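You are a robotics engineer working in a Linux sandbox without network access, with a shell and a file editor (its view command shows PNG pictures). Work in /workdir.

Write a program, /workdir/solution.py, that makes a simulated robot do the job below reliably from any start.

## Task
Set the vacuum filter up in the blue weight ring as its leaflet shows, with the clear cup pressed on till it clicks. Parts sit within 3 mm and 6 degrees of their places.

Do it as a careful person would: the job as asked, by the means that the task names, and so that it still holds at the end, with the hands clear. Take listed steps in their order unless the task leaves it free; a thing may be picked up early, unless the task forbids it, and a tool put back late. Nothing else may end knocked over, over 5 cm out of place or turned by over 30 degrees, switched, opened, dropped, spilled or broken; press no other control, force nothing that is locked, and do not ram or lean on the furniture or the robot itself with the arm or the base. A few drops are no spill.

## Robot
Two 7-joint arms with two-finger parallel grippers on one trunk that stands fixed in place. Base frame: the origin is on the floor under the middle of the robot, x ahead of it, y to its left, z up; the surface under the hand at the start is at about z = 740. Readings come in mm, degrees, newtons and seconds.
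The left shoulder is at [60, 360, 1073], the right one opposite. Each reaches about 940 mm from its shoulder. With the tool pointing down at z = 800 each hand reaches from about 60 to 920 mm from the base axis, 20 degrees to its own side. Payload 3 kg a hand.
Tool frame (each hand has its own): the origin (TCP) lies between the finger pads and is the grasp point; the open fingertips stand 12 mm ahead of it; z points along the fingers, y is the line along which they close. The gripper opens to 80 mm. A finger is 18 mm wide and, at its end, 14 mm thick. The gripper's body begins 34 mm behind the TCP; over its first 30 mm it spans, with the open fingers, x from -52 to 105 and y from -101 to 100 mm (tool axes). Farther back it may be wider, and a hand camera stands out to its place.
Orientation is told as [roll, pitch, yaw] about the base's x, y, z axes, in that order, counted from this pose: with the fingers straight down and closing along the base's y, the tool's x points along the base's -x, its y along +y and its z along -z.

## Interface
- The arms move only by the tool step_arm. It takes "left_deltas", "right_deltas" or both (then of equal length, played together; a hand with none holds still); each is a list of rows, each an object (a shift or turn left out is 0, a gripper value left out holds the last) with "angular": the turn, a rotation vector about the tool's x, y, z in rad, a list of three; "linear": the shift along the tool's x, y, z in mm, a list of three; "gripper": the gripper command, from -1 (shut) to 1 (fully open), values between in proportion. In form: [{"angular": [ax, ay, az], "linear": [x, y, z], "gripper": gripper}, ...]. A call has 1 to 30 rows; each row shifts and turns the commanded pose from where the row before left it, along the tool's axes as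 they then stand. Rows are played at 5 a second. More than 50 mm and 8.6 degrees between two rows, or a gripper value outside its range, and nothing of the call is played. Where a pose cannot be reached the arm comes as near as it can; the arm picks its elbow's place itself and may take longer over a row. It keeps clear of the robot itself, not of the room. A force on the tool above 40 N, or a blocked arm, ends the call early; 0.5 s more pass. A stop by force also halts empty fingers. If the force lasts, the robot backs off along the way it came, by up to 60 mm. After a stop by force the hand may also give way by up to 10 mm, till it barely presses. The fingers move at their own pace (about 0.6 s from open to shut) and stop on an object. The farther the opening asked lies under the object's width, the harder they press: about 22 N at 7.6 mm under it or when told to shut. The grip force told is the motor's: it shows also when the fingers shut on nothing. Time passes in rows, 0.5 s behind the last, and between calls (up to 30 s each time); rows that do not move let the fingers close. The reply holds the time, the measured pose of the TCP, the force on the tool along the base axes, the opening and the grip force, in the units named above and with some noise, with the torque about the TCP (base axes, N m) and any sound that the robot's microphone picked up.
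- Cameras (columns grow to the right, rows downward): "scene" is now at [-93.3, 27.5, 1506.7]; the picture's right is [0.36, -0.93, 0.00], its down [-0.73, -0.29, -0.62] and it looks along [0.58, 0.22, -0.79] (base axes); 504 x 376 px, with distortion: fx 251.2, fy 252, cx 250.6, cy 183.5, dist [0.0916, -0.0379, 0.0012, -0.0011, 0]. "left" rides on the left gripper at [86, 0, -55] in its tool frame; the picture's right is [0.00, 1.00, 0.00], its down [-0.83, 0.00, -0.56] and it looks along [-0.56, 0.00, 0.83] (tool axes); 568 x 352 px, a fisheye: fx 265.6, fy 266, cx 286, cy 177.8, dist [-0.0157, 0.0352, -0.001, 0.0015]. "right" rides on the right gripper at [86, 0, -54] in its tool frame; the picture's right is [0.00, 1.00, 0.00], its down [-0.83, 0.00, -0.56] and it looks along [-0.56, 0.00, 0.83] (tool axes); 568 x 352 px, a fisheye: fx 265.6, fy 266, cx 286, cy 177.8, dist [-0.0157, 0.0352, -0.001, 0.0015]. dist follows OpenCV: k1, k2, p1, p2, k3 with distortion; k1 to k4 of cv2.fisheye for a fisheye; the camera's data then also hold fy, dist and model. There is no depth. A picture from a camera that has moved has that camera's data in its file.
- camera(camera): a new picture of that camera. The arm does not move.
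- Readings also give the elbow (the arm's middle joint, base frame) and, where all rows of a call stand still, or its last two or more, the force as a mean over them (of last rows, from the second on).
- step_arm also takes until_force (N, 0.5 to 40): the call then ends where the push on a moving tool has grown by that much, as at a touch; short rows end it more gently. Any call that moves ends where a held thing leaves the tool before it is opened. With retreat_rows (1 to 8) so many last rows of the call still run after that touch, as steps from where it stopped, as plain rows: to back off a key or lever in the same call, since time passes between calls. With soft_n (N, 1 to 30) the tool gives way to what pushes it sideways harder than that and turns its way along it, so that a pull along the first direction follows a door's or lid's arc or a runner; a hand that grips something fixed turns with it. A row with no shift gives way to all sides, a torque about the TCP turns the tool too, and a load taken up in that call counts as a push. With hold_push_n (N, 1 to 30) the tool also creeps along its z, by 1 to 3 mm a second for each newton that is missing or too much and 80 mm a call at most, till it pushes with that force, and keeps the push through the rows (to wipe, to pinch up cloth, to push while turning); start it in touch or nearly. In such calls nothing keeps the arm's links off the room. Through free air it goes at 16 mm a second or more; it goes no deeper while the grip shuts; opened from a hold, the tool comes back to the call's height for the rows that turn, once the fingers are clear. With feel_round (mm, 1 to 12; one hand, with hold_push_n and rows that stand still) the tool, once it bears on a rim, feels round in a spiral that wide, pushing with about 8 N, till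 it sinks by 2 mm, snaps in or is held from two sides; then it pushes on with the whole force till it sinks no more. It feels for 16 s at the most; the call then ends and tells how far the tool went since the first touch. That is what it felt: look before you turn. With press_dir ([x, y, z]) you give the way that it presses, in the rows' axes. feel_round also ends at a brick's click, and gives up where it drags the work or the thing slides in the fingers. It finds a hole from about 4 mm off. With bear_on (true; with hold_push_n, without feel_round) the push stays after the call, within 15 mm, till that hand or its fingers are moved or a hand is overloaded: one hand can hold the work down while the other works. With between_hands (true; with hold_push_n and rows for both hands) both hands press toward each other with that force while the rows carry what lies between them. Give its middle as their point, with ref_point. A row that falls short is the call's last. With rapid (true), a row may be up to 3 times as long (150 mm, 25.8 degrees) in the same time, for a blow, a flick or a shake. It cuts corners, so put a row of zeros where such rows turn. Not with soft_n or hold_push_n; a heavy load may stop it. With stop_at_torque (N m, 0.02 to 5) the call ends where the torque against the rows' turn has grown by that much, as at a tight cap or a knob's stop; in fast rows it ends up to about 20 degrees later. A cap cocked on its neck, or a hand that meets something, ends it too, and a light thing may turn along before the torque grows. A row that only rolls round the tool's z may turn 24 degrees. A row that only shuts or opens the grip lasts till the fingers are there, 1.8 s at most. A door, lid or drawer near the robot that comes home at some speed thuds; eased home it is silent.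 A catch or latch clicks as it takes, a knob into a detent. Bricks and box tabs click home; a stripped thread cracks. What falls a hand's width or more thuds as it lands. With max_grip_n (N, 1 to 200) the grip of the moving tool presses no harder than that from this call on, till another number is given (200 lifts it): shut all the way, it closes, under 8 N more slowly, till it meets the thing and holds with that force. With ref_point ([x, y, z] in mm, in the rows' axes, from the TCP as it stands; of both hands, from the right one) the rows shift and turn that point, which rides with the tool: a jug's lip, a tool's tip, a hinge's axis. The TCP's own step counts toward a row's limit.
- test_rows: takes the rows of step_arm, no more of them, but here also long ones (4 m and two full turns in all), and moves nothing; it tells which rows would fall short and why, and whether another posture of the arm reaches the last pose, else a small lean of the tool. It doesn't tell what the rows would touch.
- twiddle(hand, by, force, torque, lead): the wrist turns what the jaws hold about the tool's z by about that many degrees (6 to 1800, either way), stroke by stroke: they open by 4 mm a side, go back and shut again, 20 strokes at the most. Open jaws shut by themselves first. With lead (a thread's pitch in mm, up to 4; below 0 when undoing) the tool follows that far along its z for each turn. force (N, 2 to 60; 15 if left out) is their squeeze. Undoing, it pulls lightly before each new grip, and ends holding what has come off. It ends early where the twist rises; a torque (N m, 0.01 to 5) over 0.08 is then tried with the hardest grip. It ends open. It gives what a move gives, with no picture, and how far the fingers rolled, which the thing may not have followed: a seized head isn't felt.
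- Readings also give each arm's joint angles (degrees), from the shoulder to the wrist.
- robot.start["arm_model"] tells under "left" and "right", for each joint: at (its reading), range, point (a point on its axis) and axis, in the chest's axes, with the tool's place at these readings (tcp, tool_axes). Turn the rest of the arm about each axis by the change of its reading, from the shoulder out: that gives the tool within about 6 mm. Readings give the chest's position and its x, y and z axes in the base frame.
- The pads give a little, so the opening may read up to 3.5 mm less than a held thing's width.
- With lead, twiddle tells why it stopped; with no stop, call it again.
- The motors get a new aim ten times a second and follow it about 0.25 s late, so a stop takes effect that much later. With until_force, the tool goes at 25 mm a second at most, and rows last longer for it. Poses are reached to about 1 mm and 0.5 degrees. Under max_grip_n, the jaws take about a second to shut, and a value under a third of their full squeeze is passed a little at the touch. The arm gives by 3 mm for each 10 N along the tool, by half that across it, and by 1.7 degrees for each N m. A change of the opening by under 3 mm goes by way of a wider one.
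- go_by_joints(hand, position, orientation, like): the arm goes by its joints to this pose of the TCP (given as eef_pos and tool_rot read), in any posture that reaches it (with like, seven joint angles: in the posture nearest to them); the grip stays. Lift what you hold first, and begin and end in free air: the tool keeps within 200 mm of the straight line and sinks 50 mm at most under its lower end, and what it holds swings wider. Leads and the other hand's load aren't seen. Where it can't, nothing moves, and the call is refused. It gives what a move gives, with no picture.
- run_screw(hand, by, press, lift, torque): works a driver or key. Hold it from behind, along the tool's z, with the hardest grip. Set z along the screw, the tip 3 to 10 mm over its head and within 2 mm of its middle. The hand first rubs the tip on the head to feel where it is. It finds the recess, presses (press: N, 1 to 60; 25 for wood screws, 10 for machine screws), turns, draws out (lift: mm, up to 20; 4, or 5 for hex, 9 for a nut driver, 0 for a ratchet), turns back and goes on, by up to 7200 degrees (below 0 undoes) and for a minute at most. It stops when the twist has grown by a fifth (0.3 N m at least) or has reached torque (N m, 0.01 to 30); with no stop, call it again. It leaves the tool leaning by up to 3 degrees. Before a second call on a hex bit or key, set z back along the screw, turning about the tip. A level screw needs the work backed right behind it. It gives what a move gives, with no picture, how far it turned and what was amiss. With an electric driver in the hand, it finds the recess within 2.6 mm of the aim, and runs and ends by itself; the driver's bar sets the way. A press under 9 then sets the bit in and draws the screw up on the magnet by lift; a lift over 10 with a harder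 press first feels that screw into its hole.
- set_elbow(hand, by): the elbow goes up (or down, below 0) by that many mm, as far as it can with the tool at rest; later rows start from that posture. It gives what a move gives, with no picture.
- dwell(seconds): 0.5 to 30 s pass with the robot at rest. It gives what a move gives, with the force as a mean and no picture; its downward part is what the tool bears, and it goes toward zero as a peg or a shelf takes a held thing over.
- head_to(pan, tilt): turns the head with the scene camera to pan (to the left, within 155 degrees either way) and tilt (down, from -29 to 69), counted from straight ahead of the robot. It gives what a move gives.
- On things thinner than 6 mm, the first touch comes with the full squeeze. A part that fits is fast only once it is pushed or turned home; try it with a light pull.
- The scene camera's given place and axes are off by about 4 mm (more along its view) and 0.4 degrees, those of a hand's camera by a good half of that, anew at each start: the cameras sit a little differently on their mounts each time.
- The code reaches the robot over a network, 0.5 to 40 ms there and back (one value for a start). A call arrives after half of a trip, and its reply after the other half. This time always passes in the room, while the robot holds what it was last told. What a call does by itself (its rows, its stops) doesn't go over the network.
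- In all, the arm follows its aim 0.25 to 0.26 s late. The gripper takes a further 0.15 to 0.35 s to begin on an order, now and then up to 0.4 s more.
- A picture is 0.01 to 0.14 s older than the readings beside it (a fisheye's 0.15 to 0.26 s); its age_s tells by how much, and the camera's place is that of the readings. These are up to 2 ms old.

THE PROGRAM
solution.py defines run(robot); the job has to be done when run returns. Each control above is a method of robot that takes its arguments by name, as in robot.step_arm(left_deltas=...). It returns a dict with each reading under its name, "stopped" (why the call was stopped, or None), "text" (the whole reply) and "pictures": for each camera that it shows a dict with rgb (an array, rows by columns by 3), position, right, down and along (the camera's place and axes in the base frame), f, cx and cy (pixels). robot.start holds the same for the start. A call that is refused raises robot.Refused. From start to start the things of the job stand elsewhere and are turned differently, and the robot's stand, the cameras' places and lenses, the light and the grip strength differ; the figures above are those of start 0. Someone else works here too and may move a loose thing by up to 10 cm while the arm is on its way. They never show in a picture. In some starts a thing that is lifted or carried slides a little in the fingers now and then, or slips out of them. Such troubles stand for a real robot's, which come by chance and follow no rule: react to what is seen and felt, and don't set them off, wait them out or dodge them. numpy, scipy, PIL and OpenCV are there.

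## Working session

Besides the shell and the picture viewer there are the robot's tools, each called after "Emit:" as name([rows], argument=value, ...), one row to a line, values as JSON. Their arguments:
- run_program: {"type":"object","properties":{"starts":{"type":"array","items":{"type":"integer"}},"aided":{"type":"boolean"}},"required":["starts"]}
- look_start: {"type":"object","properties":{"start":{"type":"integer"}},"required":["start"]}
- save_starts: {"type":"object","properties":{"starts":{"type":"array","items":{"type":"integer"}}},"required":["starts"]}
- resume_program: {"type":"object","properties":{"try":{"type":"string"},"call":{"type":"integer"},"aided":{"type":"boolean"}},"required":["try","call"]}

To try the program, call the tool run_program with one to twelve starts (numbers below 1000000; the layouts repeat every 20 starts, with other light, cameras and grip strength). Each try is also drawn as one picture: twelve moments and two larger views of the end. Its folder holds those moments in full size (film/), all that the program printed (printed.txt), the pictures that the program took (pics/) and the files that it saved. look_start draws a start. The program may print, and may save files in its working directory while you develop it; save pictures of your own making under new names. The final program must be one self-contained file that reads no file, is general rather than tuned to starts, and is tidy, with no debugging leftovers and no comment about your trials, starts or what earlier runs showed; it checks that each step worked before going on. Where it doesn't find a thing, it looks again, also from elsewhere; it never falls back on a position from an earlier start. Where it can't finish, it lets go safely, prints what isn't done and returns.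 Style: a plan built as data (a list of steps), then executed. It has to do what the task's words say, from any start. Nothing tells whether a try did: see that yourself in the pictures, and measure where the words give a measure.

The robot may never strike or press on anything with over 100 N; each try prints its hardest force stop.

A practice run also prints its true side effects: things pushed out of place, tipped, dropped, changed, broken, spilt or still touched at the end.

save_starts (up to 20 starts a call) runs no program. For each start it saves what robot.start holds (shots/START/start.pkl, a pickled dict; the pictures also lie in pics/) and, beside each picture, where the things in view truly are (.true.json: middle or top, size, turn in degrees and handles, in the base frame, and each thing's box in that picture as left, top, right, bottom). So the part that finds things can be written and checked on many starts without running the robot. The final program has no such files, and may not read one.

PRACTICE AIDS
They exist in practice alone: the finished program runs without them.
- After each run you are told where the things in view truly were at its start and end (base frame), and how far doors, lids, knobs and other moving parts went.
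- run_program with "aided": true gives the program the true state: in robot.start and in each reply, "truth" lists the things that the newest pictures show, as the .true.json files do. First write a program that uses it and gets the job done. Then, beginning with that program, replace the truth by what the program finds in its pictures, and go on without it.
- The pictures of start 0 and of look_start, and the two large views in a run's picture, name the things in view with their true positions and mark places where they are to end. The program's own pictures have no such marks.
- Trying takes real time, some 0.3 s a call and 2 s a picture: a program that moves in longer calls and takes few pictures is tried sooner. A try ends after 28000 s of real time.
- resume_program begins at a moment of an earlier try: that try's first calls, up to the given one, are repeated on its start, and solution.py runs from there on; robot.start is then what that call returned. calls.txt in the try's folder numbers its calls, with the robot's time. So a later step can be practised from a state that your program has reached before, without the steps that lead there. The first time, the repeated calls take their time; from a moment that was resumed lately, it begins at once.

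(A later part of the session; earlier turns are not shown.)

```bash
cd /workdir; cat dev/mk.sh; wc -l dev/p*.py; cat dev/p1.py
```

```text
cd /workdir; cat dev/p[1-5].py dev/p9.py > solution.py; python3 -c "import ast;ast.parse(open('solution.py').read())"
  249 dev/p1.py
  132 dev/p2.py
   59 dev/p3.py
  128 dev/p4.py
  268 dev/p5.py
   42 dev/p9.py
   27 dev/prof.py
  905 total
"""Set up the vacuum filter in its weight ring, as the leaflet shows.

Lengths are in mm and angles in degrees, in the robot's base frame. Every part is a body of
revolution; the hand cameras find it by its colour and measure it by its outline.
"""
from dataclasses import dataclass
from functools import cached_property

import cv2
import numpy as np
from scipy import ndimage, signal
from scipy.spatial.transform import Rotation

TABLE = 740.0
UP = np.array([0.0, 0.0, 1.0])


# ------------------------------------------------------------------------------------ the parts

@dataclass(frozen=True)
class Part:
    name: str
    colour: str
    profile: tuple      # outer shape: (radius, height over the foot), from the foot upward
    probes: tuple       # slices (radius, height) that show the colour, the widest first
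    rims: tuple = ()    # circles (radius, height) that show inside the outline
    rest: float = 0.0   # height of the foot over the table where the part is laid out

    @property
    def height(self):
        return self.profile[-1][1]

    @property
    def radius(self):
        return max(r for r, _ in self.profile)

    @cached_property
    def _depths(self):
        section = np.zeros((4 * int(self.height + 4), 8 * int(self.radius + 2)), np.uint8)
        middle = section.shape[1] // 2
        side = [(4 * r, 4 * h + 8) for r, h in self.profile]
        corners = [(middle + r, h) for r, h in side] + [(middle - r, h) for r, h in side[::-1]]
        cv2.fillPoly(section, [np.round(corners).astype(np.int32)], 1)
        return np.maximum(ndimage.distance_transform_edt(section)[:, middle:] - 1, 0) / 4

    def depth(self, pose, points):
        """How deep each point lies inside the part (0 outside)."""
        local = (points - pose.foot) @ pose.frame()
        cells = [4 * local[..., 2] + 8, 4 * np.hypot(local[..., 0], local[..., 1])]
        return ndimage.map_coordinates(self._depths, cells, order=1)


RING = Part('weight ring', 'blue', ((60, 0), (60, 25.3)), ((60, 25),))
FLASK = Part('flask', 'green glass', ((30.6, 0), (32.6, 3), (32.6, 10.5), (14.8, 69.5), (14.8, 104)),
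             ((32, 5), (23, 38), (14.5, 102)), ((30.5, 4), (14.4, 104)))
BUNG = Part('bung', 'red', ((10.5, 0), (10.5, 14.5), (17.8, 14.5), (17.8, 23)), ((18, 19),), ((5.2, 22),))
BASE = Part('funnel base', 'white', ((5, 0), (5, 30), (24, 46), (29.5, 48), (29.5, 51.6), (26.4, 57), (26.4, 59.4)),
            ((29, 51), (26, 59)), ((22.8, 59),), rest=6)
SIEVE = Part('sieve', 'blue', ((21, 0), (21.9, 1), (21.9, 3.7)), ((22, 3),), rest=50)
DISC = Part('filter disc', 'cream', ((21, 0), (21.7, 1.2), (21.7, 6)), ((22, 4),), rest=50)
CUP = Part('cup', 'blue glass', ((29.7, 0), (29.7, 16), (24.5, 16.5), (24.5, 68.4)),
           ((29.5, 12), (24, 67)), ((24.5, 68.4), (21.5, 11.5)))
LID = Part('lid', 'green', ((20, 0), (20, 6.5), (26.7, 6.5), (26.7, 10.5), (7.5, 10.5), (7.5, 27)), ((27, 8),))


@dataclass
class Pose:
    """Where a part is: the middle of its foot and its axis."""
    foot: np.ndarray
    axis: np.ndarray

    def at(self, height):
        return self.foot + height * self.axis

    def frame(self):
        side = unit(np.cross([0.0, 1.0, 0.0], self.axis))
        return np.column_stack([side, np.cross(self.axis, side), self.axis])

    @property
    def tilt(self):
        return angle_between(self.axis, UP)


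def unit(v):
    return v / (np.linalg.norm(v, axis=-1, keepdims=True) + 1e-12)


def angle_between(a, b):
    return float(np.degrees(np.arccos(np.clip(np.dot(unit(a), unit(b)), -1, 1))))


def turn(rotvec):
    return Rotation.from_rotvec(rotvec, degrees=True).as_matrix()


def ramp(value, low, high):
    return np.clip((value - low) / (high - low), 0, 1)


def upright(xy, z):
    return Pose(np.array([xy[0], xy[1], z], float), UP)


# --------------------------------------------------------------------------------- the pictures

class Camera:
    """A hand camera: how it sits on the tool, and how the bare table looks in it."""
    PLACE = np.array([85.7, 0.0, -54.0])
    AXES = Rotation.from_euler('xyz', [-34.2, 0, 90], degrees=True).as_matrix()

    def __init__(self):
        self.error = np.zeros(6)
        self.table_rgb = None

    def mount(self):
        return self.PLACE + self.error[:3], self.AXES @ turn(self.error[3:])


class View:
    """One picture of a hand camera, placed by the tool's own readings."""

    def __init__(self, camera, picture, tcp, axes, gap):
        self.camera, self.lens, self.tcp, self.axes, self.gap = camera, picture, tcp, axes, gap
        self.rgb = picture['rgb'].astype(np.float32) + 4
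        self.clear = self._clear_of_hand()
        if camera.table_rgb is None:
            camera.table_rgb = self._table_colour()
        red, green, blue = np.moveaxis(self.rgb / camera.table_rgb, -1, 0)
        self.slopes = self._slopes(np.dstack([red - green, blue - green, (red + green + blue) / 3]))
        red, green, blue = np.moveaxis(np.log(cv2.GaussianBlur(self.rgb, (0, 0), 0.9) / camera.table_rgb), -1, 0)
        self.tones = red - green, blue - green, (red + green + blue) / 3

    @property
    def eye(self):
        return self.tcp + self.axes @ self.camera.mount()[0]

    def project(self, points):
        place, axes = self.camera.mount()
        ray = ((points - self.tcp) @ self.axes - place) @ axes
        off = np.hypot(ray[..., 0], ray[..., 1]) + 1e-9
        theta = np.minimum(np.arctan2(off, ray[..., 2]), 1.5)
        scale = theta * np.polyval([*self.lens['dist'][3::-1], 1], theta ** 2) / off
        return np.stack([self.lens['f'] * scale * ray[..., 0] + self.lens['cx'],
                         self.lens['fy'] * scale * ray[..., 1] + self.lens['cy']], -1)

    @staticmethod
    def sample(image, pixels):
        pixels = pixels.astype(np.float32)
        return cv2.remap(image, pixels[..., 0], pixels[..., 1], cv2.INTER_LINEAR)

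    def lookup(self, image, points):
        return ndimage.map_coordinates(image, self.project(points).T[::-1], order=0)

    def _clear_of_hand(self):
        """1 where the picture shows the room, 0 on the hand itself and beyond the lens's rim."""
        rows, cols = np.indices(self.rgb.shape[:2])
        clear = (np.hypot(cols - self.lens['cx'], rows - self.lens['cy']) < 288) & (rows < 325)
        clear = clear.astype(np.uint8)
        for side in (-1, 1):
            inner = self.gap / 2 - 3
            corners = np.array([(x, side * y, z) for x in (-13, 14)
                                for y, z in ((inner, 15), (inner + 24, 15), (inner, -40), (125, -30))])
            hull = cv2.convexHull(self.project(self.tcp + corners @ self.axes.T).round().astype(np.int32))
            cv2.fillConvexPoly(clear, hull, 0)
        return clear.astype(np.float32)

    def _slopes(self, image):
        """The image's gradients across and down, in units of each channel's grain."""
        smooth = cv2.GaussianBlur(image, (0, 0), 0.9)
        slopes = [cv2.Sobel(smooth, -1, 1, 0), cv2.Sobel(smooth, -1, 0, 1)]
        grain = 2.5 * np.percentile(np.abs(slopes[0][self.clear > 0]), 35, axis=0).astype(np.float32) + 1e-3
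        return [slope / grain for slope in slopes]

    def _table_colour(self):
        """The mean of the grey pixels that lie around the hand on the table's plane."""
        pixels = self.project(grid_points(self.tcp[:2] - 200, self.tcp[:2] + 200, 4, TABLE))
        colours = self.sample(cv2.blur(self.rgb, (5, 5)), pixels)[self.sample(self.clear, pixels) > 0.99]
        logs = np.log(colours)
        middle = np.median(logs[np.ptp(logs, axis=1) < 0.35], axis=0)
        for spread in (0.06, 0.03):
            middle = logs[(np.ptp(logs - middle, axis=1) < spread) & (abs(logs - middle).mean(1) < 0.25)].mean(0)
        return np.exp(middle).astype(np.float32)

    def shows(self, colour):
        """For each pixel, how much it looks like that colour (about 0 to 1)."""
        rg, bg, light = self.tones
        if colour == 'blue':
            return ramp(bg, 0.2, 0.45) * ramp(bg - rg, 0.3, 0.6) * ramp(bg + rg, -0.2, 0.0)
        if colour == 'red':
            return ramp(rg, 0.35, 0.7) * ramp(bg, -0.7, -0.5)
        if colour == 'green':
            return ramp(-rg, 0.15, 0.45) * ramp(-bg, 0.15, 0.4)
        if colour == 'cream':
            return ramp(np.hypot(rg - 0.07, bg + 0.19), 0.11, 0.06) * ramp(light, -0.1, 0.6)
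        if colour == 'white':
            return ramp(np.hypot(rg - 0.02, bg + 0.03), 0.09, 0.05) * ramp(light, -0.1, 0.4)
        if colour == 'paper':
            return ramp(abs(rg), 0.16, 0.12) * ramp(abs(bg), 0.19, 0.15) * ramp(light, -0.1, 0.1)
        if colour == 'table':
            return ramp(np.hypot(rg, bg), 0.07, 0.045) * ramp(light, -0.9, -0.7) * ramp(light, 0.5, 0.4)
        tint = {'green glass': (-0.085, -0.028), 'blue glass': (-0.042, 0.01)}[colour]
        along = (rg * tint[0] + bg * tint[1]) / np.dot(tint, tint)
        return np.clip(along, 0, 1) * ramp(np.hypot(rg - tint[0], bg - tint[1]), 0.075, 0.03) * ramp(light, -0.7, -0.45)


def grid_points(low, high, step, z):
    xs, ys = np.meshgrid(np.arange(low[0], high[0], step), np.arange(low[1], high[1], step), indexing='ij')
    return np.dstack([xs, ys, np.full(xs.shape, z)])


def disc_mean(image, outer, inner=-1.0, order=0):
    """The mean of an image over a disc or an annulus around each cell (radii in cells).

    With order 2 the image holds doubled gradient angles, and the mean tells how well they run round the cell.
    """
    span = np.arange(-int(outer) - 1, int(outer) + 2)
    spoke = span[:, None] + 1j * span
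    kernel = ramp(abs(spoke), outer + 0.5, outer - 0.5) * ramp(abs(spoke), inner - 0.5, inner + 0.5)
    kernel = kernel / kernel.sum() * np.exp(-1j * order * np.angle(spoke))
    return signal.fftconvolve(image, kernel if order else kernel.real, 'same').real


def likely_places(part, views, z, low, high, step=2.5):
    """Places in the box where the colours and round edges suit the part, upright with its foot at z: best first."""
    border = int(part.radius / step) + 5
    low, high = np.subtract(low, border * step), np.add(high, border * step)
    total = weight = 0.0
    for view in views:
        shown = view.shows(part.colour).astype(np.float32)
        seen, score = [], 0.0
        for radius, height in part.probes:
            pixels = view.project(grid_points(low, high, step, z + height))
            clear = view.sample(view.clear, pixels)
            layer = view.sample(shown, pixels) * clear
            if not seen:
                band = (radius + 12) / step, (radius + 4) / step
                score = -disc_mean(layer, *band) / (disc_mean(clear, *band) + 0.02)
            seen.append(disc_mean(clear, radius / step))
            slopes = np.gradient(view.sample(view.tones[2], pixels))
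            doubled = (slopes[0] + 1j * slopes[1]) ** 2
            rounded = disc_mean(clear * doubled / (abs(doubled) + 2e-4), radius / step + 0.7, radius / step - 0.7, 2)
            inside = disc_mean(layer, (radius - 1) / step) / (seen[-1] + 0.02)
            score = score + (inside + ndimage.maximum_filter(rounded, 2)) / len(part.probes)
        trust = ramp(np.mean(seen, axis=0), 0.6, 0.95)
        total, weight = total + trust * score, weight + trust
    score = total / np.maximum(weight, 1.0)
    best = (score == ndimage.maximum_filter(score, 13)) & (score > 0.1)
    cells = border + np.argwhere(best[border:-border, border:-border])
    return sorted(((float(score[tuple(cell)]), low + step * cell) for cell in cells), key=lambda place: -place[0])
```

```bash
cd /workdir; cat dev/p2.py dev/p3.py
```

```text
# --------------------------------------------------------------------------- fitting the outline

def blocked(part, pose, points, eye, both_ways=False):
    """Whether the part lies on the sight line in front of each point (or, both ways, also behind it)."""
    toward = unit(eye - points)
    reach = np.hypot(part.radius, part.height / 2)
    nearest = np.sum((pose.at(part.height / 2) - points) * toward, axis=1)
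    steps = nearest[:, None] + np.arange(-reach, reach, 1.0)
    depth = part.depth(pose, points[:, None] + steps[..., None] * toward[:, None])
    return np.any((depth > 0.3) & (both_ways | (steps > 0)), axis=1)


def edge_points(part, pose, view, others):
    """The points of the part at which the view should show an edge, with their tangents (part's frame)."""
    frame, eye = pose.frame(), view.eye
    local = (eye - pose.foot) @ frame
    spacing = max(1.5, np.linalg.norm(local) / 110)
    points, tangents, outer = [], [], []
    for number, (radius, height) in enumerate(part.profile + part.rims):
        angles = np.linspace(0, 2 * np.pi, int(2 * np.pi * radius / spacing) + 4, endpoint=False)
        cos, sin = np.cos(angles), np.sin(angles)
        points += [np.column_stack([radius * cos, radius * sin, np.full(len(cos), height)])]
        tangents += [np.column_stack([-sin, cos, 0 * cos])]
        outer += [number < len(part.profile)] * len(cos)
    for (r0, h0), (r1, h1) in zip(part.profile, part.profile[1:]):
        graze = (r0 + (r1 - r0) * (local[2] - h0) / (h1 - h0 + 1e-9)) / (np.hypot(*local[:2]) + 1e-9)
        count = int(np.hypot(r1 - r0, h1 - h0) / spacing)
        for side in (-1, 1) if abs(graze) < 1 and count else ():
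            angle = np.arctan2(local[1], local[0]) + side * np.arccos(graze)
            start, end = (np.array([r * np.cos(angle), r * np.sin(angle), h]) for r, h in ((r0, h0), (r1, h1)))
            points += [start + np.outer((np.arange(count) + 0.5) / count, end - start)]
            tangents += [np.tile(unit(end - start), (count, 1))]
            outer += [True] * count
    points, tangents, outer = np.vstack(points), np.vstack(tangents), np.array(outer)
    world = pose.foot + points @ frame.T
    keep = (view.lookup(view.clear, world) > 0) & (world[:, 2] > TABLE - 1)
    keep[outer] &= ~blocked(part, pose, world[outer], eye, both_ways=True)
    if 'glass' not in part.colour:
        keep[~outer] &= ~blocked(part, pose, world[~outer], eye)
    for other, other_pose in others:
        keep &= ~blocked(other, other_pose, world, eye)
    return points[keep], tangents[keep]


def edge_strength(view, pixels, normals, offsets):
    """How clearly an edge crosses each normal at each offset, in units of the picture's grain."""
    spots = pixels[:, None] + offsets[None, :, None] * normals[:, None]
    across, down = (view.sample(slope, spots) for slope in view.slopes)
    nx, ny = normals[:, 0, None, None], normals[:, 1, None, None]
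    strength = np.linalg.norm(across * nx + down * ny, axis=-1) - np.linalg.norm(across * ny - down * nx, axis=-1)
    return np.maximum(strength, 0) * view.sample(view.clear, spots)


@dataclass
class Fit:
    pose: Pose
    support: float      # the share of the outline that lies on an edge of the pictures
    points: int


def align(part, views, pose_of, count, others=()):
    """Lay the part's outline on the pictures' edges; pose_of turns `count` standard scores into a pose."""
    def pixels_of(pose, view, points):
        return view.project(pose.foot + points @ pose.frame().T)

    def measure(scores, offsets):
        strengths, gains = [np.zeros((0, len(offsets)))], [np.zeros((0, count))]
        for view in views:
            pose = pose_of(scores)
            points, tangents = edge_points(part, pose, view, others)
            if len(points) < 8:
                continue
            pixels = pixels_of(pose, view, points)
            normals = unit(pixels_of(pose, view, points + 0.1 * tangents) - pixels)[:, ::-1] * [1, -1]
            strengths.append(edge_strength(view, pixels, normals, offsets))
            moved = [pixels_of(pose_of(scores + 0.01 * step), view, points) for step in np.eye(count)]
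            gains.append(100 * np.sum((np.array(moved) - pixels) * normals, axis=-1).T)
        return np.vstack(strengths), np.vstack(gains)

    scores, support = np.zeros(count), np.zeros(0)
    draws = np.random.default_rng(0).uniform(-2, 2, (1000 * min(count, 4), count))
    for spread, blur in ((1.0, 2.0), (0.35, 1.0), (0.12, 0.5)):
        offsets = np.arange(-40, 40.1, 0.5)
        strength, gain = measure(scores, offsets)
        if not len(gain):
            return Fit(pose_of(scores), 0.0, 0)
        merit = ndimage.gaussian_filter1d(np.log1p(strength / 3), blur, axis=1)
        cells = np.clip(np.round(2 * spread * gain @ draws.T).astype(int) + 80, 0, 160)
        tried = scores + spread * draws
        scores = tried[np.argmax(np.take_along_axis(merit, cells, axis=1).mean(0) - 0.004 * np.sum(tried ** 2, axis=1))]
    for width in (2.5, 2.0, 1.5, 1.5):
        offsets = np.arange(-width, width + 0.01, 0.25)
        strength, gain = measure(scores, offsets)
        peak = strength.argmax(axis=1)
        crest = strength ** 2 * (abs(offsets - offsets[peak, None]) < 0.6)
        found = crest @ offsets / (crest.sum(axis=1) + 1e-9)
        clarity = ramp(strength.max(axis=1, initial=0), 1.5, 4) * (abs(offsets[peak]) < width)
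        step = np.zeros(count)
        for _ in range(5):
            weight = clarity / (1 + ((found - gain @ step) / 0.6) ** 2)
            normal = gain.T @ (weight[:, None] * gain) + np.eye(count)
            step = np.linalg.solve(normal, gain.T @ (weight * found) - scores)
        scores = scores + step
        support = clarity * ramp(abs(found - gain @ step), 1.4, 0.7)
    return Fit(pose_of(scores), float(support.sum() / max(len(support), 1)), len(support))


def fit_pose(part, views, guess, shifts, turns=(), pivot=None, others=()):
    """Refine a guess that may be off by about the given shifts, and turns about the pivot."""
    shifts, turns = np.reshape(shifts, (-1, 3)), np.reshape(turns, (-1, 3))
    pivot = guess.foot if pivot is None else pivot

    def pose_of(scores):
        rotation = turn(scores[len(shifts):] @ turns)
        return Pose(pivot + rotation @ (guess.foot - pivot) + scores[:len(shifts)] @ shifts, rotation @ guess.axis)

    return align(part, views, pose_of, len(shifts) + len(turns), others)


def sideways(amount):
    return amount * np.eye(3)[:2]


def calibrate(camera, views, guess):
    """Find how the camera sits on the tool from views of the ring at several turns and heights."""
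    def pose_of(scores):
        camera.error = scores[2:] * [2, 2, 2, 0.2, 0.2, 0.2]
        return Pose(guess.foot + scores[:2] @ sideways(3), UP)

    return align(RING, views, pose_of, 8)


# ------------------------------------------------------------------------------ what is in the way

class Clutter:
    """The things on the table that are no parts of the filter, as a field of distances."""
    LOW, HIGH, STEP = np.array([100.0, -700.0]), np.array([1050.0, 700.0]), 5.0
    LOW_THINGS, LEAFLET_HEIGHT, LEAFLET_SLOPE = 88, 275, 1.8

    def __init__(self, views, places):
        cells = grid_points(self.LOW, self.HIGH, self.STEP, TABLE)
        spots = np.array([pose.foot for pose in places.values()])
        bare = [self._bare_table(view, spots) for view in views]
        self.heights = self._carve(views, bare, cells, on_table=cells[..., 0] > spots[:, 0].min() - 40)
        for part, pose in places.items():
            reach, ground = (58, 40) if part.rest else (part.radius + 20, 0)
            own = np.linalg.norm(cells[..., :2] - pose.foot[:2], axis=-1) < reach
            self.heights[own] = np.minimum(self.heights[own], ground)
        self._raise_leaflets(views, bare, cells)
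        levels = np.arange(0, self.LEAFLET_HEIGHT + 60, self.STEP)
        self.distances = self.STEP * ndimage.distance_transform_edt(levels >= self.heights[..., None])

    @staticmethod
    def _bare_table(view, spots):
        """The smooth grey regions of the picture that lie around the given spots."""
        light = cv2.GaussianBlur(view.tones[2], (0, 0), 0.7)
        smooth = (view.shows('table') * view.clear > 0.5) & (np.hypot(*np.gradient(light)) < 0.022)
        regions, count = ndimage.label(ndimage.binary_opening(smooth, iterations=2))
        around = np.vstack([grid_points(spot[:2] - 80, spot[:2] + 80, 8, TABLE).reshape(-1, 3) for spot in spots])
        hits = np.bincount(view.lookup(regions, around), minlength=count + 1)
        hits[0] = 0
        return ndimage.binary_dilation((hits > 0.3 * hits.max())[regions], np.ones((3, 3))).astype(np.float32)

    def _carve(self, views, bare, cells, on_table):
        """Each cell stands as high as no view sees bare table through it."""
        heights, standing = np.zeros(cells.shape[:2]), on_table.copy()
        for height in range(4, self.LOW_THINGS, 8):
            seen = [view.lookup(mask, cells[standing] + height * UP) for view, mask in zip(views, bare)]
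            standing[standing] = np.sum(seen, axis=0) == 0
            heights[standing] = height + 4
        return heights * ndimage.binary_opening(heights > 0, np.ones((3, 3)))

    def _raise_leaflets(self, views, bare, cells):
        """Wide white things are leaflets, which lean back from their front edge."""
        white = seen = 0.0
        for view, mask in zip(views, bare):
            pixels = view.project(cells)
            white = white + view.sample((view.shows('paper') * view.clear * (1 - mask)).astype(np.float32), pixels)
            seen = seen + view.sample(view.clear, pixels)
        paper = ndimage.binary_closing((white > 0.5 * seen) & (self.heights > 0), np.ones((3, 15)))
        paper = ndimage.binary_dilation(ndimage.binary_opening(paper, np.ones((4, 30))), np.ones((3, 3)),
                                        iterations=10, mask=self.heights > 44)
        behind = np.maximum.accumulate(paper, axis=0)
        depth = ndimage.maximum_filter1d(np.cumsum(behind, axis=0), 7, axis=1) * self.STEP
        self.heights = np.where(behind, np.minimum(self.LEAFLET_SLOPE * depth, self.LEAFLET_HEIGHT), self.heights)

    def distance(self, points):
        cells = (points - [*self.LOW, TABLE]) / self.STEP
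        return ndimage.map_coordinates(self.distances, np.moveaxis(cells, -1, 0), order=1, mode='nearest')
```

```bash
cd /workdir; cat dev/p4.py dev/p5.py dev/p9.py
```

```text
# ------------------------------------------------------------------------------------- the arms

class Setback(Exception):
    """Something did not go as meant; the step may be tried again."""


def tool_axes(angles):
    return Rotation.from_euler('xyz', angles, degrees=True).as_matrix() @ np.diag([-1.0, 1.0, -1.0])


def tool_angles(axes):
    return Rotation.from_matrix(axes @ np.diag([-1.0, 1.0, -1.0])).as_euler('xyz', degrees=True)


def wrapped(angle):
    return (angle + 180) % 360 - 180


class Arm:
    """One arm with its gripper and camera. All arms share one dict of the latest readings."""
    UPPER_ARM, FOREARM, WRIST_BACK, WRIST_ASIDE = 327.0, 393.0, 207.0, 88.0
    BODY = np.array([(x, y, z) for x in np.linspace(-52, 105, 12) for y in np.linspace(-101, 101, 15) for z in (-34, -64, -94)
                     if z == -34 or x in (-52, 105) or abs(y) == 101])

    def __init__(self, robot, side, readings):
        self.robot, self.side, self.readings = robot, side, readings
        self.camera = Camera()
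        self.outward = 1 if side == 'left' else -1
        self.shoulder = np.array([60.0, 360.0 * self.outward, 1073.0])
        self.rest = np.array([380.0, 500.0 * self.outward, 1080.0])

    @property
    def tcp(self):
        return np.array(self.readings[self.side + '_eef_pos'], float)

    @property
    def axes(self):
        return tool_axes(self.readings[self.side + '_tool_rot'])

    @property
    def gap(self):
        return self.readings[self.side + '_finger_gap']

    def bearing(self, point):
        """The direction and the level distance of a point from the shoulder."""
        dx, dy = point[:2] - self.shoulder[:2]
        return np.degrees(np.arctan2(dy, dx)), np.hypot(dx, dy)

    def wrist(self, tcp, axes):
        back = self.shoulder - tcp
        return tcp - self.WRIST_BACK * axes[:, 2] + self.WRIST_ASIDE * unit(back - np.dot(back, axes[:, 2]) * axes[:, 2])

    def stretch(self, tcp, axes):
        return np.linalg.norm(self.wrist(tcp, axes) - self.shoulder)

    def shape(self, tcp, axes, gap):
        """The fingers, the gripper's body and the wrist, each as points with a radius around them."""
        fingers = np.array([(x, side * (gap / 2 + y), z) for x in (-9, 9) for side in (-1, 1)
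                            for y, z in ((0, 12), (14, 12), (18, -4), (30, -18), (45, -30))])
        wrist = self.wrist(tcp, axes)
        home, span = unit(self.shoulder - wrist), np.linalg.norm(self.shoulder - wrist)
        across = unit(np.cross(UP, home))
        cos = np.clip((self.FOREARM ** 2 + span ** 2 - self.UPPER_ARM ** 2) / (2 * self.FOREARM * span), -1, 1)
        forearm = cos * home + np.sqrt(1 - cos ** 2) * np.cross(home, across)
        joints = [tcp - 150 * axes[:, 2]] + [wrist + along * forearm + aside * across
                                             for along in (0, 70, 140) for aside in (-70, 0, 70)]
        return (tcp + fingers @ axes.T, 0), (tcp + self.BODY @ axes.T, 0), (np.array(joints), 58)

    def play(self, rows, **options):
        """Play rows; return why they were stopped, or None."""
        for first in range(0, len(rows), 30):
            reply = self.robot.step_arm(**{self.side + '_deltas': rows[first:first + 30]}, **options)
            self.readings.update(reply)
            if reply['stopped']:
                return reply['stopped']
        return None

    def route(self, start, start_axes, end, end_axes, step):
        """Poses from start to end, swinging round the shoulder so that the wrist never winds up."""
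        ends = []
        for tcp, axes in ((start, start_axes), (end, end_axes)):
            (heading, distance), (roll, pitch, yaw) = self.bearing(tcp), tool_angles(axes)
            ends.append(np.array([heading, distance, tcp[2], roll, pitch, wrapped(yaw - heading)]))
        change = ends[1] - ends[0]
        length = np.linalg.norm([np.radians(change[0]) * max(ends[0][1], ends[1][1]), change[1], change[2]])
        swing = abs(change[3]) + abs(change[4]) + abs(change[5] + change[0])
        states = np.linspace(ends[0], ends[1], int(max(length / step, swing / 7.5)) + 2)
        return [(np.array([self.shoulder[0] + distance * np.cos(np.radians(heading)),
                           self.shoulder[1] + distance * np.sin(np.radians(heading)), z]),
                 tool_axes([roll, pitch, twist + heading])) for heading, distance, z, roll, pitch, twist in states]

    def rows_to(self, tcp, axes, step):
        poses = self.route(self.tcp, self.axes, np.asarray(tcp, float), axes, step)
        return [{'linear': ((end - start) @ frame).tolist(),
                 'angular': Rotation.from_matrix(frame.T @ end_frame).as_rotvec().tolist()}
                for (start, frame), (end, end_frame) in zip(poses, poses[1:])]

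    def move(self, tcp, axes=None, step=40, within=6.0):
        """Move through free air, and correct till the tool is that near."""
        axes = self.axes if axes is None else axes
        for _ in range(4):
            if np.linalg.norm(self.tcp - tcp) < within and np.abs(self.axes - axes).max() < 0.01 * within:
                return
            stopped = self.play(self.rows_to(tcp, axes, step) + [STILL, STILL])
            if stopped:
                raise Setback(f'the {self.side} arm was stopped: {stopped}')
        if np.linalg.norm(self.tcp - tcp) > 6:
            raise Setback(f'the {self.side} arm does not get to {np.round(tcp)}')

    def feel(self, tcp, axes, force, step=4):
        """Move slowly till the push has grown by the force; return whether it did."""
        return self.play(self.rows_to(tcp, axes, step), until_force=force) is not None

    def open(self, gap):
        self.play([{'gripper': float(np.clip(gap / 40 - 1, -1, 1))}, STILL])

    def close(self):
        self.play([{'gripper': -1}, STILL, STILL])

    def look(self):
        self.readings.update(self.robot.dwell(seconds=0.6))
        picture = self.robot.camera(camera=self.side)['pictures'][self.side]
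        return View(self.camera, picture, self.tcp, self.axes, self.gap)


STILL = {'linear': [0, 0, 0]}


# -------------------------------------------------------------------------------------- the plan

@dataclass(frozen=True)
class Step:
    part: Part
    onto: Part
    seat: float             # height of the part's foot over the foot of the part that it goes onto
    grip: float             # height of the TCP over the part's foot
    width: float            # of the part between the fingers
    push: float             # force with which it is set down
    drop: float = 0.0       # how far it sinks home when let go, as the fingers cannot follow it in
    clicks: bool = False


PLAN = (
    Step(FLASK, RING, seat=8, grip=98, width=29.5, push=5),
    Step(BUNG, FLASK, seat=90, grip=22.5, width=35.5, push=6),
    Step(BASE, BUNG, seat=-7, grip=53, width=58, push=6),
    Step(SIEVE, BASE, seat=53, grip=11, width=43, push=3, drop=8.5),
    Step(DISC, BASE, seat=57, grip=11.5, width=43, push=3, drop=4),
    Step(CUP, BASE, seat=51, grip=51, width=48.5, push=12, clicks=True),
    Step(LID, CUP, seat=61, grip=24.5, width=15, push=4),
)

SURVEY = {'left': ((380, 320), (620, 320), (620, 40)), 'right': ((380, 40), (380, -240), (620, -240))}
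SURVEY_HEIGHT, SURVEY_AXES = 1070, tool_axes([0, 8, 0])
WORK_AREA = np.array([220, -480]), np.array([860, 520])


@dataclass
class Hold:
    """A part in a gripper, with its pose in the tool's frame."""
    arm: Arm
    part: Part
    local: Pose

    def pose(self, tcp=None, axes=None):
        tcp, axes = (self.arm.tcp, self.arm.axes) if tcp is None else (tcp, axes)
        return Pose(tcp + axes @ self.local.foot, axes @ self.local.axis)

    def set_pose(self, pose):
        self.local = Pose((pose.foot - self.arm.tcp) @ self.arm.axes, pose.axis @ self.arm.axes)


class Job:
    def __init__(self, robot):
        readings = dict(robot.start)
        self.arms = [Arm(robot, side, readings) for side in ('left', 'right')]
        self.places = {}        # where each part that is not in a hand was last seen
        self.stack = [RING]
        self.clutter = None
        self.hold = None

    # ---- keeping clear

    def distance(self, points, spare=()):
        """How far each point is from the clutter and from the parts, each taken as a column."""
        nearest = self.clutter.distance(points)
        for part, pose in self.places.items():
            if part not in spare:
                ends = np.array([pose.foot, pose.at(part.height)])
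                radius = part.radius + (6 if part is FLASK else 0) + np.linalg.norm(np.ptp(ends[:, :2], axis=0)) / 2
                top = ends[:, 2].max() + part.radius * np.hypot(*pose.axis[:2])
                aside = np.linalg.norm(points[:, :2] - ends[:, :2].mean(0), axis=1) - radius
                above = points[:, 2] - top
                outside = np.hypot(np.maximum(aside, 0), np.maximum(above, 0))
                nearest = np.minimum(nearest, outside + np.minimum(np.maximum(aside, above), 0))
        return nearest

    def clearances(self, arm, tcp, axes, gap, spare=()):
        return [self.distance(points, spare).min() - radius for points, radius in arm.shape(tcp, axes, gap)]

    def travel(self, arm, tcp, axes, within=6.0):
        """Go up, across and down, no higher than the hand and what it holds need."""
        hold = self.hold if self.hold and self.hold.arm is arm else None

        def clear(point, frame):
            room = min(self.clearances(arm, point, frame, arm.gap))
            if hold:
                pose, part = hold.pose(point, frame), hold.part
                rim = pose.frame()[:, :2] @ [np.cos(np.arange(12) * np.pi / 6), np.sin(np.arange(12) * np.pi / 6)]
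                room = min(room, self.distance(np.vstack([pose.at(h) + r * rim.T for r, h in part.profile])).min() + 6)
            return room > 18

        height = max(arm.tcp[2], tcp[2])
        while self.clutter and height < SURVEY_HEIGHT and not all(
                clear(*pose) for pose in arm.route(np.r_[arm.tcp[:2], height], arm.axes, np.r_[tcp[:2], height], axes, 15)):
            height += 10
        step = 25 if hold else 42
        arm.move(np.r_[arm.tcp[:2], height], step=step)
        arm.move(np.r_[tcp[:2], height], axes, step)
        arm.move(tcp, axes, step, within)

    def make_way(self, arm):
        for other in self.arms:
            if other is not arm and np.linalg.norm(other.tcp - other.rest) > 20:
                self.travel(other, other.rest, tool_axes([0, 0, 0]))

    def strain(self, arm, tcp, axes, gap, spare):
        """How bad a pose of the hand is: tight clearances, a stretched or folded arm, a wound wrist."""
        stretch = max(arm.stretch(tcp + rise * UP, axes) for rise in (0, 90))
        folded = min(arm.stretch(tcp + rise * UP, axes) for rise in (0, 90))
        twist = abs(wrapped(tool_angles(axes)[2] - arm.bearing(tcp)[0]))
        tight = sum((max(0, wanted - room) / 6) ** 2 + 30 * (room < 2)
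                    for wanted, room in zip((12, 22, 30), self.clearances(arm, tcp, axes, gap, spare)))
        return (tight + (max(0, stretch - 600) / 60) ** 2 + (max(0, 330 - folded) / 40) ** 2 + (twist / 100) ** 2
                + 1000 * (stretch > 703 or folded < 225 or twist > 140))

    # ---- seeing

    def others(self, part):
        known = dict(self.places)
        if self.hold:
            known[self.hold.part] = self.hold.pose()
        return [(other, pose) for other, pose in known.items() if other is not part]

    def search(self, part, views, low, high, z):
        """The best place for the upright part in the box, if its outline bears it out."""
        taken = [pose.foot[:2] for other, pose in self.places.items() if other is not part and other.colour == part.colour]
        found = []
        for score, xy in likely_places(part, views, z, low, high)[:3]:
            if score > 0.55 and all(np.linalg.norm(xy - spot) > 40 for spot in taken):
                fit = fit_pose(part, views, upright(xy, z), sideways(4))
                found.append((score + fit.support, fit))
        score, fit = max(found, key=lambda entry: entry[0], default=(0, None))
        return fit.pose if score > 1.05 else None

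    def overview(self):
        views = []
        for arm in self.arms:
            self.make_way(arm)
            for spot in SURVEY[arm.side]:
                self.travel(arm, np.r_[spot, SURVEY_HEIGHT], SURVEY_AXES)
                views.append(arm.look())
        return views

    def survey(self):
        """Find all parts and the clutter, and how each camera sits on its hand."""
        for arm in self.arms:
            arm.move(np.r_[arm.tcp[:2], max(arm.tcp[2], SURVEY_HEIGHT)])
            arm.open(80)
        views = self.overview()
        for part in [RING] + [step.part for step in PLAN]:
            self.places[part] = self.search(part, views, *WORK_AREA, TABLE + part.rest)
        self.clutter = Clutter(views, self.places)
        for arm in self.arms[::-1]:
            self.make_way(arm)
            ring = self.places[RING]
            heading, distance = arm.bearing(ring.foot)
            spot = ring.foot[:2] - max(0, distance - 690) * unit(ring.foot[:2] - arm.shoulder[:2])
            shots = []
            for twist, height in ((-45, 260), (-45, 145), (45, 145), (45, 260)):
                self.travel(arm, np.r_[spot, TABLE + height], tool_axes([0, 0, heading + twist]))
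                shots.append(arm.look())
            fit = calibrate(arm.camera, shots, ring)
            note('cal', RING, fit, arm.camera.error)
            self.places[RING] = fit.pose
        for part, pose in self.places.items():
            self.places[part] = fit_pose(part, views, pose, sideways(2)).pose

    # ---- handling

    def choose_grasp(self, step):
        """The hand and the tool's axes with which the part is best taken and set in place."""
        foot, target = self.places[step.part].foot, self.places[step.onto].at(step.seat)
        options = []
        for arm in self.arms:
            for pitch in (0,) if step.drop else (0, -12, 12, -22, 22):
                grip = (step.grip + finger_dip(pitch)) * UP
                taking = [(self.strain(arm, foot + grip, axes, step.width + 22, [step.part]), axes)
                          for axes in self.turns(arm, foot, pitch)]
                cost, axes = min(taking, key=lambda option: option[0])
                cost += min(self.strain(arm, target + grip, frame, step.width + 22, self.stack)
                            for frame in self.turns(arm, target, pitch, 30))
                options.append((cost + (pitch / 11) ** 2, arm, axes, foot + grip))
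        cost, arm, axes, tcp = min(options, key=lambda option: option[0])
        note('grasp', step.part, None, arm.side, round(cost, 1), tool_angles(axes).round(), np.round(self.clearances(arm, tcp, axes, step.width + 22, [step.part])))
        if cost >= 1000:
            raise Setback(f'no hand reaches both the {step.part.name} and its place')
        return arm, axes, tcp - foot

    @staticmethod
    def turns(arm, point, pitch, step=10):
        return [tool_axes([0, pitch, arm.bearing(point)[0] + twist]) for twist in range(-120, 121, step)]

    def pick(self, step):
        part = step.part
        for _ in range(4):
            arm, axes, grip = self.choose_grasp(step)
            self.make_way(arm)
            known = self.places[part]
            self.travel(arm, known.foot + grip + 75 * UP, axes)
            view = arm.look()
            fit = fit_pose(part, [view], known, sideways(3), others=self.others(part))
            note('look', part, fit)
            if fit.support > 0.45:
                self.places[part] = fit.pose
                break
            self.travel(arm, known.foot + grip + 150 * UP, axes)
            pose = self.search(part, [arm.look()], known.foot[:2] - 130, known.foot[:2] + 130, known.foot[2])
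            if pose is None:
                raise Setback(f'the {part.name} is not to be seen')
            self.places[part] = pose
        tcp = self.places[part].foot + grip
        arm.open(step.width + 22)
        arm.move(tcp + (part.height - step.grip + 20) * UP, axes, 20, within=0.8)
        if arm.feel(tcp, axes, 6):
            raise Setback(f'the fingers met something beside the {part.name}')
        arm.move(tcp, axes, within=0.6)
        arm.close()
        if abs(arm.gap - step.width) > 3:
            raise Setback(f'the fingers did not get hold of the {part.name}')
        self.hold = Hold(arm, part, None)
        self.hold.set_pose(self.places.pop(part))
        self.check_hold('gripped')
        arm.move(arm.tcp + (50 if part is BASE else 20) * UP, axes, 10)
        self.check_hold('lifted')

    def check_hold(self, tag):
        hold = self.hold
        arm, view = hold.arm, hold.arm.look()
        x, y, z = arm.axes.T
        fit = fit_pose(hold.part, [view], hold.pose(), [1.5 * x, 0.7 * y, 2.5 * z], [3 * y, 1 * x], arm.tcp, self.others(hold.part))
        note(tag, hold.part, fit, 'shift', ((fit.pose.foot - hold.pose().foot) @ arm.axes).round(1), 'gap', arm.gap, hold=hold.pose())
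        return view

    def place(self, step):
        hold = self.hold
        arm = hold.arm
        pitch = tool_angles(arm.axes)[1]
        seat = self.places[step.onto].at(step.seat)
        axes = min(self.turns(arm, seat, pitch), key=lambda frame: self.strain(arm, seat - frame @ hold.local.foot, frame, step.width + 22, self.stack)
                   + (wrapped(tool_angles(frame)[2] - tool_angles(arm.axes)[2]) / 100) ** 2)
        top = max(self.places[part].at(part.height)[2] for part in self.stack)
        self.travel(arm, np.r_[seat[:2], top + 22] - axes @ hold.local.foot, axes)
        view = self.check_hold('over')
        fit = fit_pose(step.onto, [view], self.places[step.onto], sideways(1.5), others=[(p, q) for p, q in self.others(step.onto) if 'glass' not in p.colour])
        note('target', step.onto, fit)
        if fit.support > 0.4:
            self.places[step.onto] = fit.pose
        seat = self.places[step.onto].at(step.seat)
        home = seat + step.drop * UP - axes @ hold.local.foot
        arm.move(np.r_[seat[:2], top + 4] - axes @ hold.local.foot, axes, 10, within=0.5)
        arm.feel(home - 6 * UP, axes, step.push, 3)
        note('down', step.part, None, 'off', (arm.tcp - home).round(1), [line for line in arm.readings['text'].split('\n') if 'heard' in line], arm.readings['stopped'])
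        self.places[step.part] = Pose(seat, UP)
        self.stack.append(step.part)
        self.hold = None
        arm.open(step.width + 22)
        arm.move(arm.tcp + 60 * UP, axes, 15)
        fit = fit_pose(step.part, [arm.look()], self.places[step.part], [[1.5, 0, 0], [0, 1.5, 0], [0, 0, 1.5]], sideways(2), others=[(p, q) for p, q in self.others(step.part) if 'glass' not in p.colour])
        note('placed', step.part, fit)


def finger_dip(pitch):
    """How much lower the fingertips' corners reach when the tool leans."""
    return 12 * np.cos(np.radians(pitch)) + 9 * abs(np.sin(np.radians(pitch))) - 12


def run(robot):
    job = Job(robot)
    job.survey()
    for step in PLAN:
        job.pick(step)
        job.place(step)
    job.make_way(None)


# ---- development harness
import pickle, traceback
np.set_printoptions(precision=1, suppress=True, linewidth=200)
TN={'flask weight ring':RING,'side-arm flask':FLASK,'rubber bung':BUNG,'funnel base':BASE,'sieve plate':SIEVE,'filter disc':DISC,'funnel cup':CUP,'funnel lid':LID}
DEV=dict(truth={},log=[],calls=0,t=0,notes=[])
class Spy:
    def __init__(s,robot): s._r=robot; s.start=robot.start; s.Refused=robot.Refused
    def __getattr__(s,name):
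        f=getattr(s._r,name)
        def g(**k):
            r=f(**k); DEV['calls']+=1; DEV['t']=r.get('time_s',DEV['t'])
            t=r.get('truth')
            if t is not None and name=='camera':
                t=t.get('things',t) if isinstance(t,dict) else t
                DEV['all']=t; DEV['truth']={TN[q['name']]:q for q in t if q['name'] in TN}
            hd=[l for l in r.get('text','').split('\n') if 'heard' in l]
            if hd or (r.get('stopped') and 'until_force' not in k) or (r.get('stopped') and 'left' in str(r['stopped'])[5:]): print('   [call %d t %.0f]'%(DEV['calls'],DEV['t']),hd,r.get('stopped'))
            return r
        return g
_look=Arm.look
def look(s):
    v=_look(s); DEV['log'].append(dict(tag='',hand=s.side,pic=dict(v.lens),pos=v.tcp,rot=s.readings[s.side+'_tool_rot'],gap=v.gap,truth=DEV.get('all',[]),error=s.camera.error.copy(),table=s.camera.table_rgb,call=DEV['calls'],notes=[])); return v
Arm.look=look
def note(tag,part,fit,*more,hold=None):
    o='%4d v%-3d %-8s %-11s'%(DEV['calls'],len(DEV['log'])-1,tag,part.name if part else '')
    t=DEV['truth'].get(part)
    if fit is not None:
        o+=' sup %.2f/%d foot %s tilt %.1f'%(fit.support,fit.points,fit.pose.foot,fit.pose.tilt)
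        if t:
            c=np.array(t['centre'],float)
            if part is FLASK: a=np.radians(t['yaw']); c[:2]-=2.5*np.array([np.cos(a),np.sin(a)])
            o+=' err %s ttilt %s'%(fit.pose.at(part.height/2)-c,t['tilt'])
            if hold is not None: o+=' holderr %s'%(hold.at(part.height/2)-c)
        if DEV['log']: DEV['log'][-1]['notes'].append((tag,part.name,fit.pose.foot,fit.pose.axis,None if hold is None else (hold.foot,hold.axis)))
    print(o,*more)
_run=run
def run(robot):
    try: _run(Spy(robot))
    except Exception: traceback.print_exc(file=__import__('sys').stdout)
    pickle.dump(DEV['log'],open('log.pkl','wb'))
```

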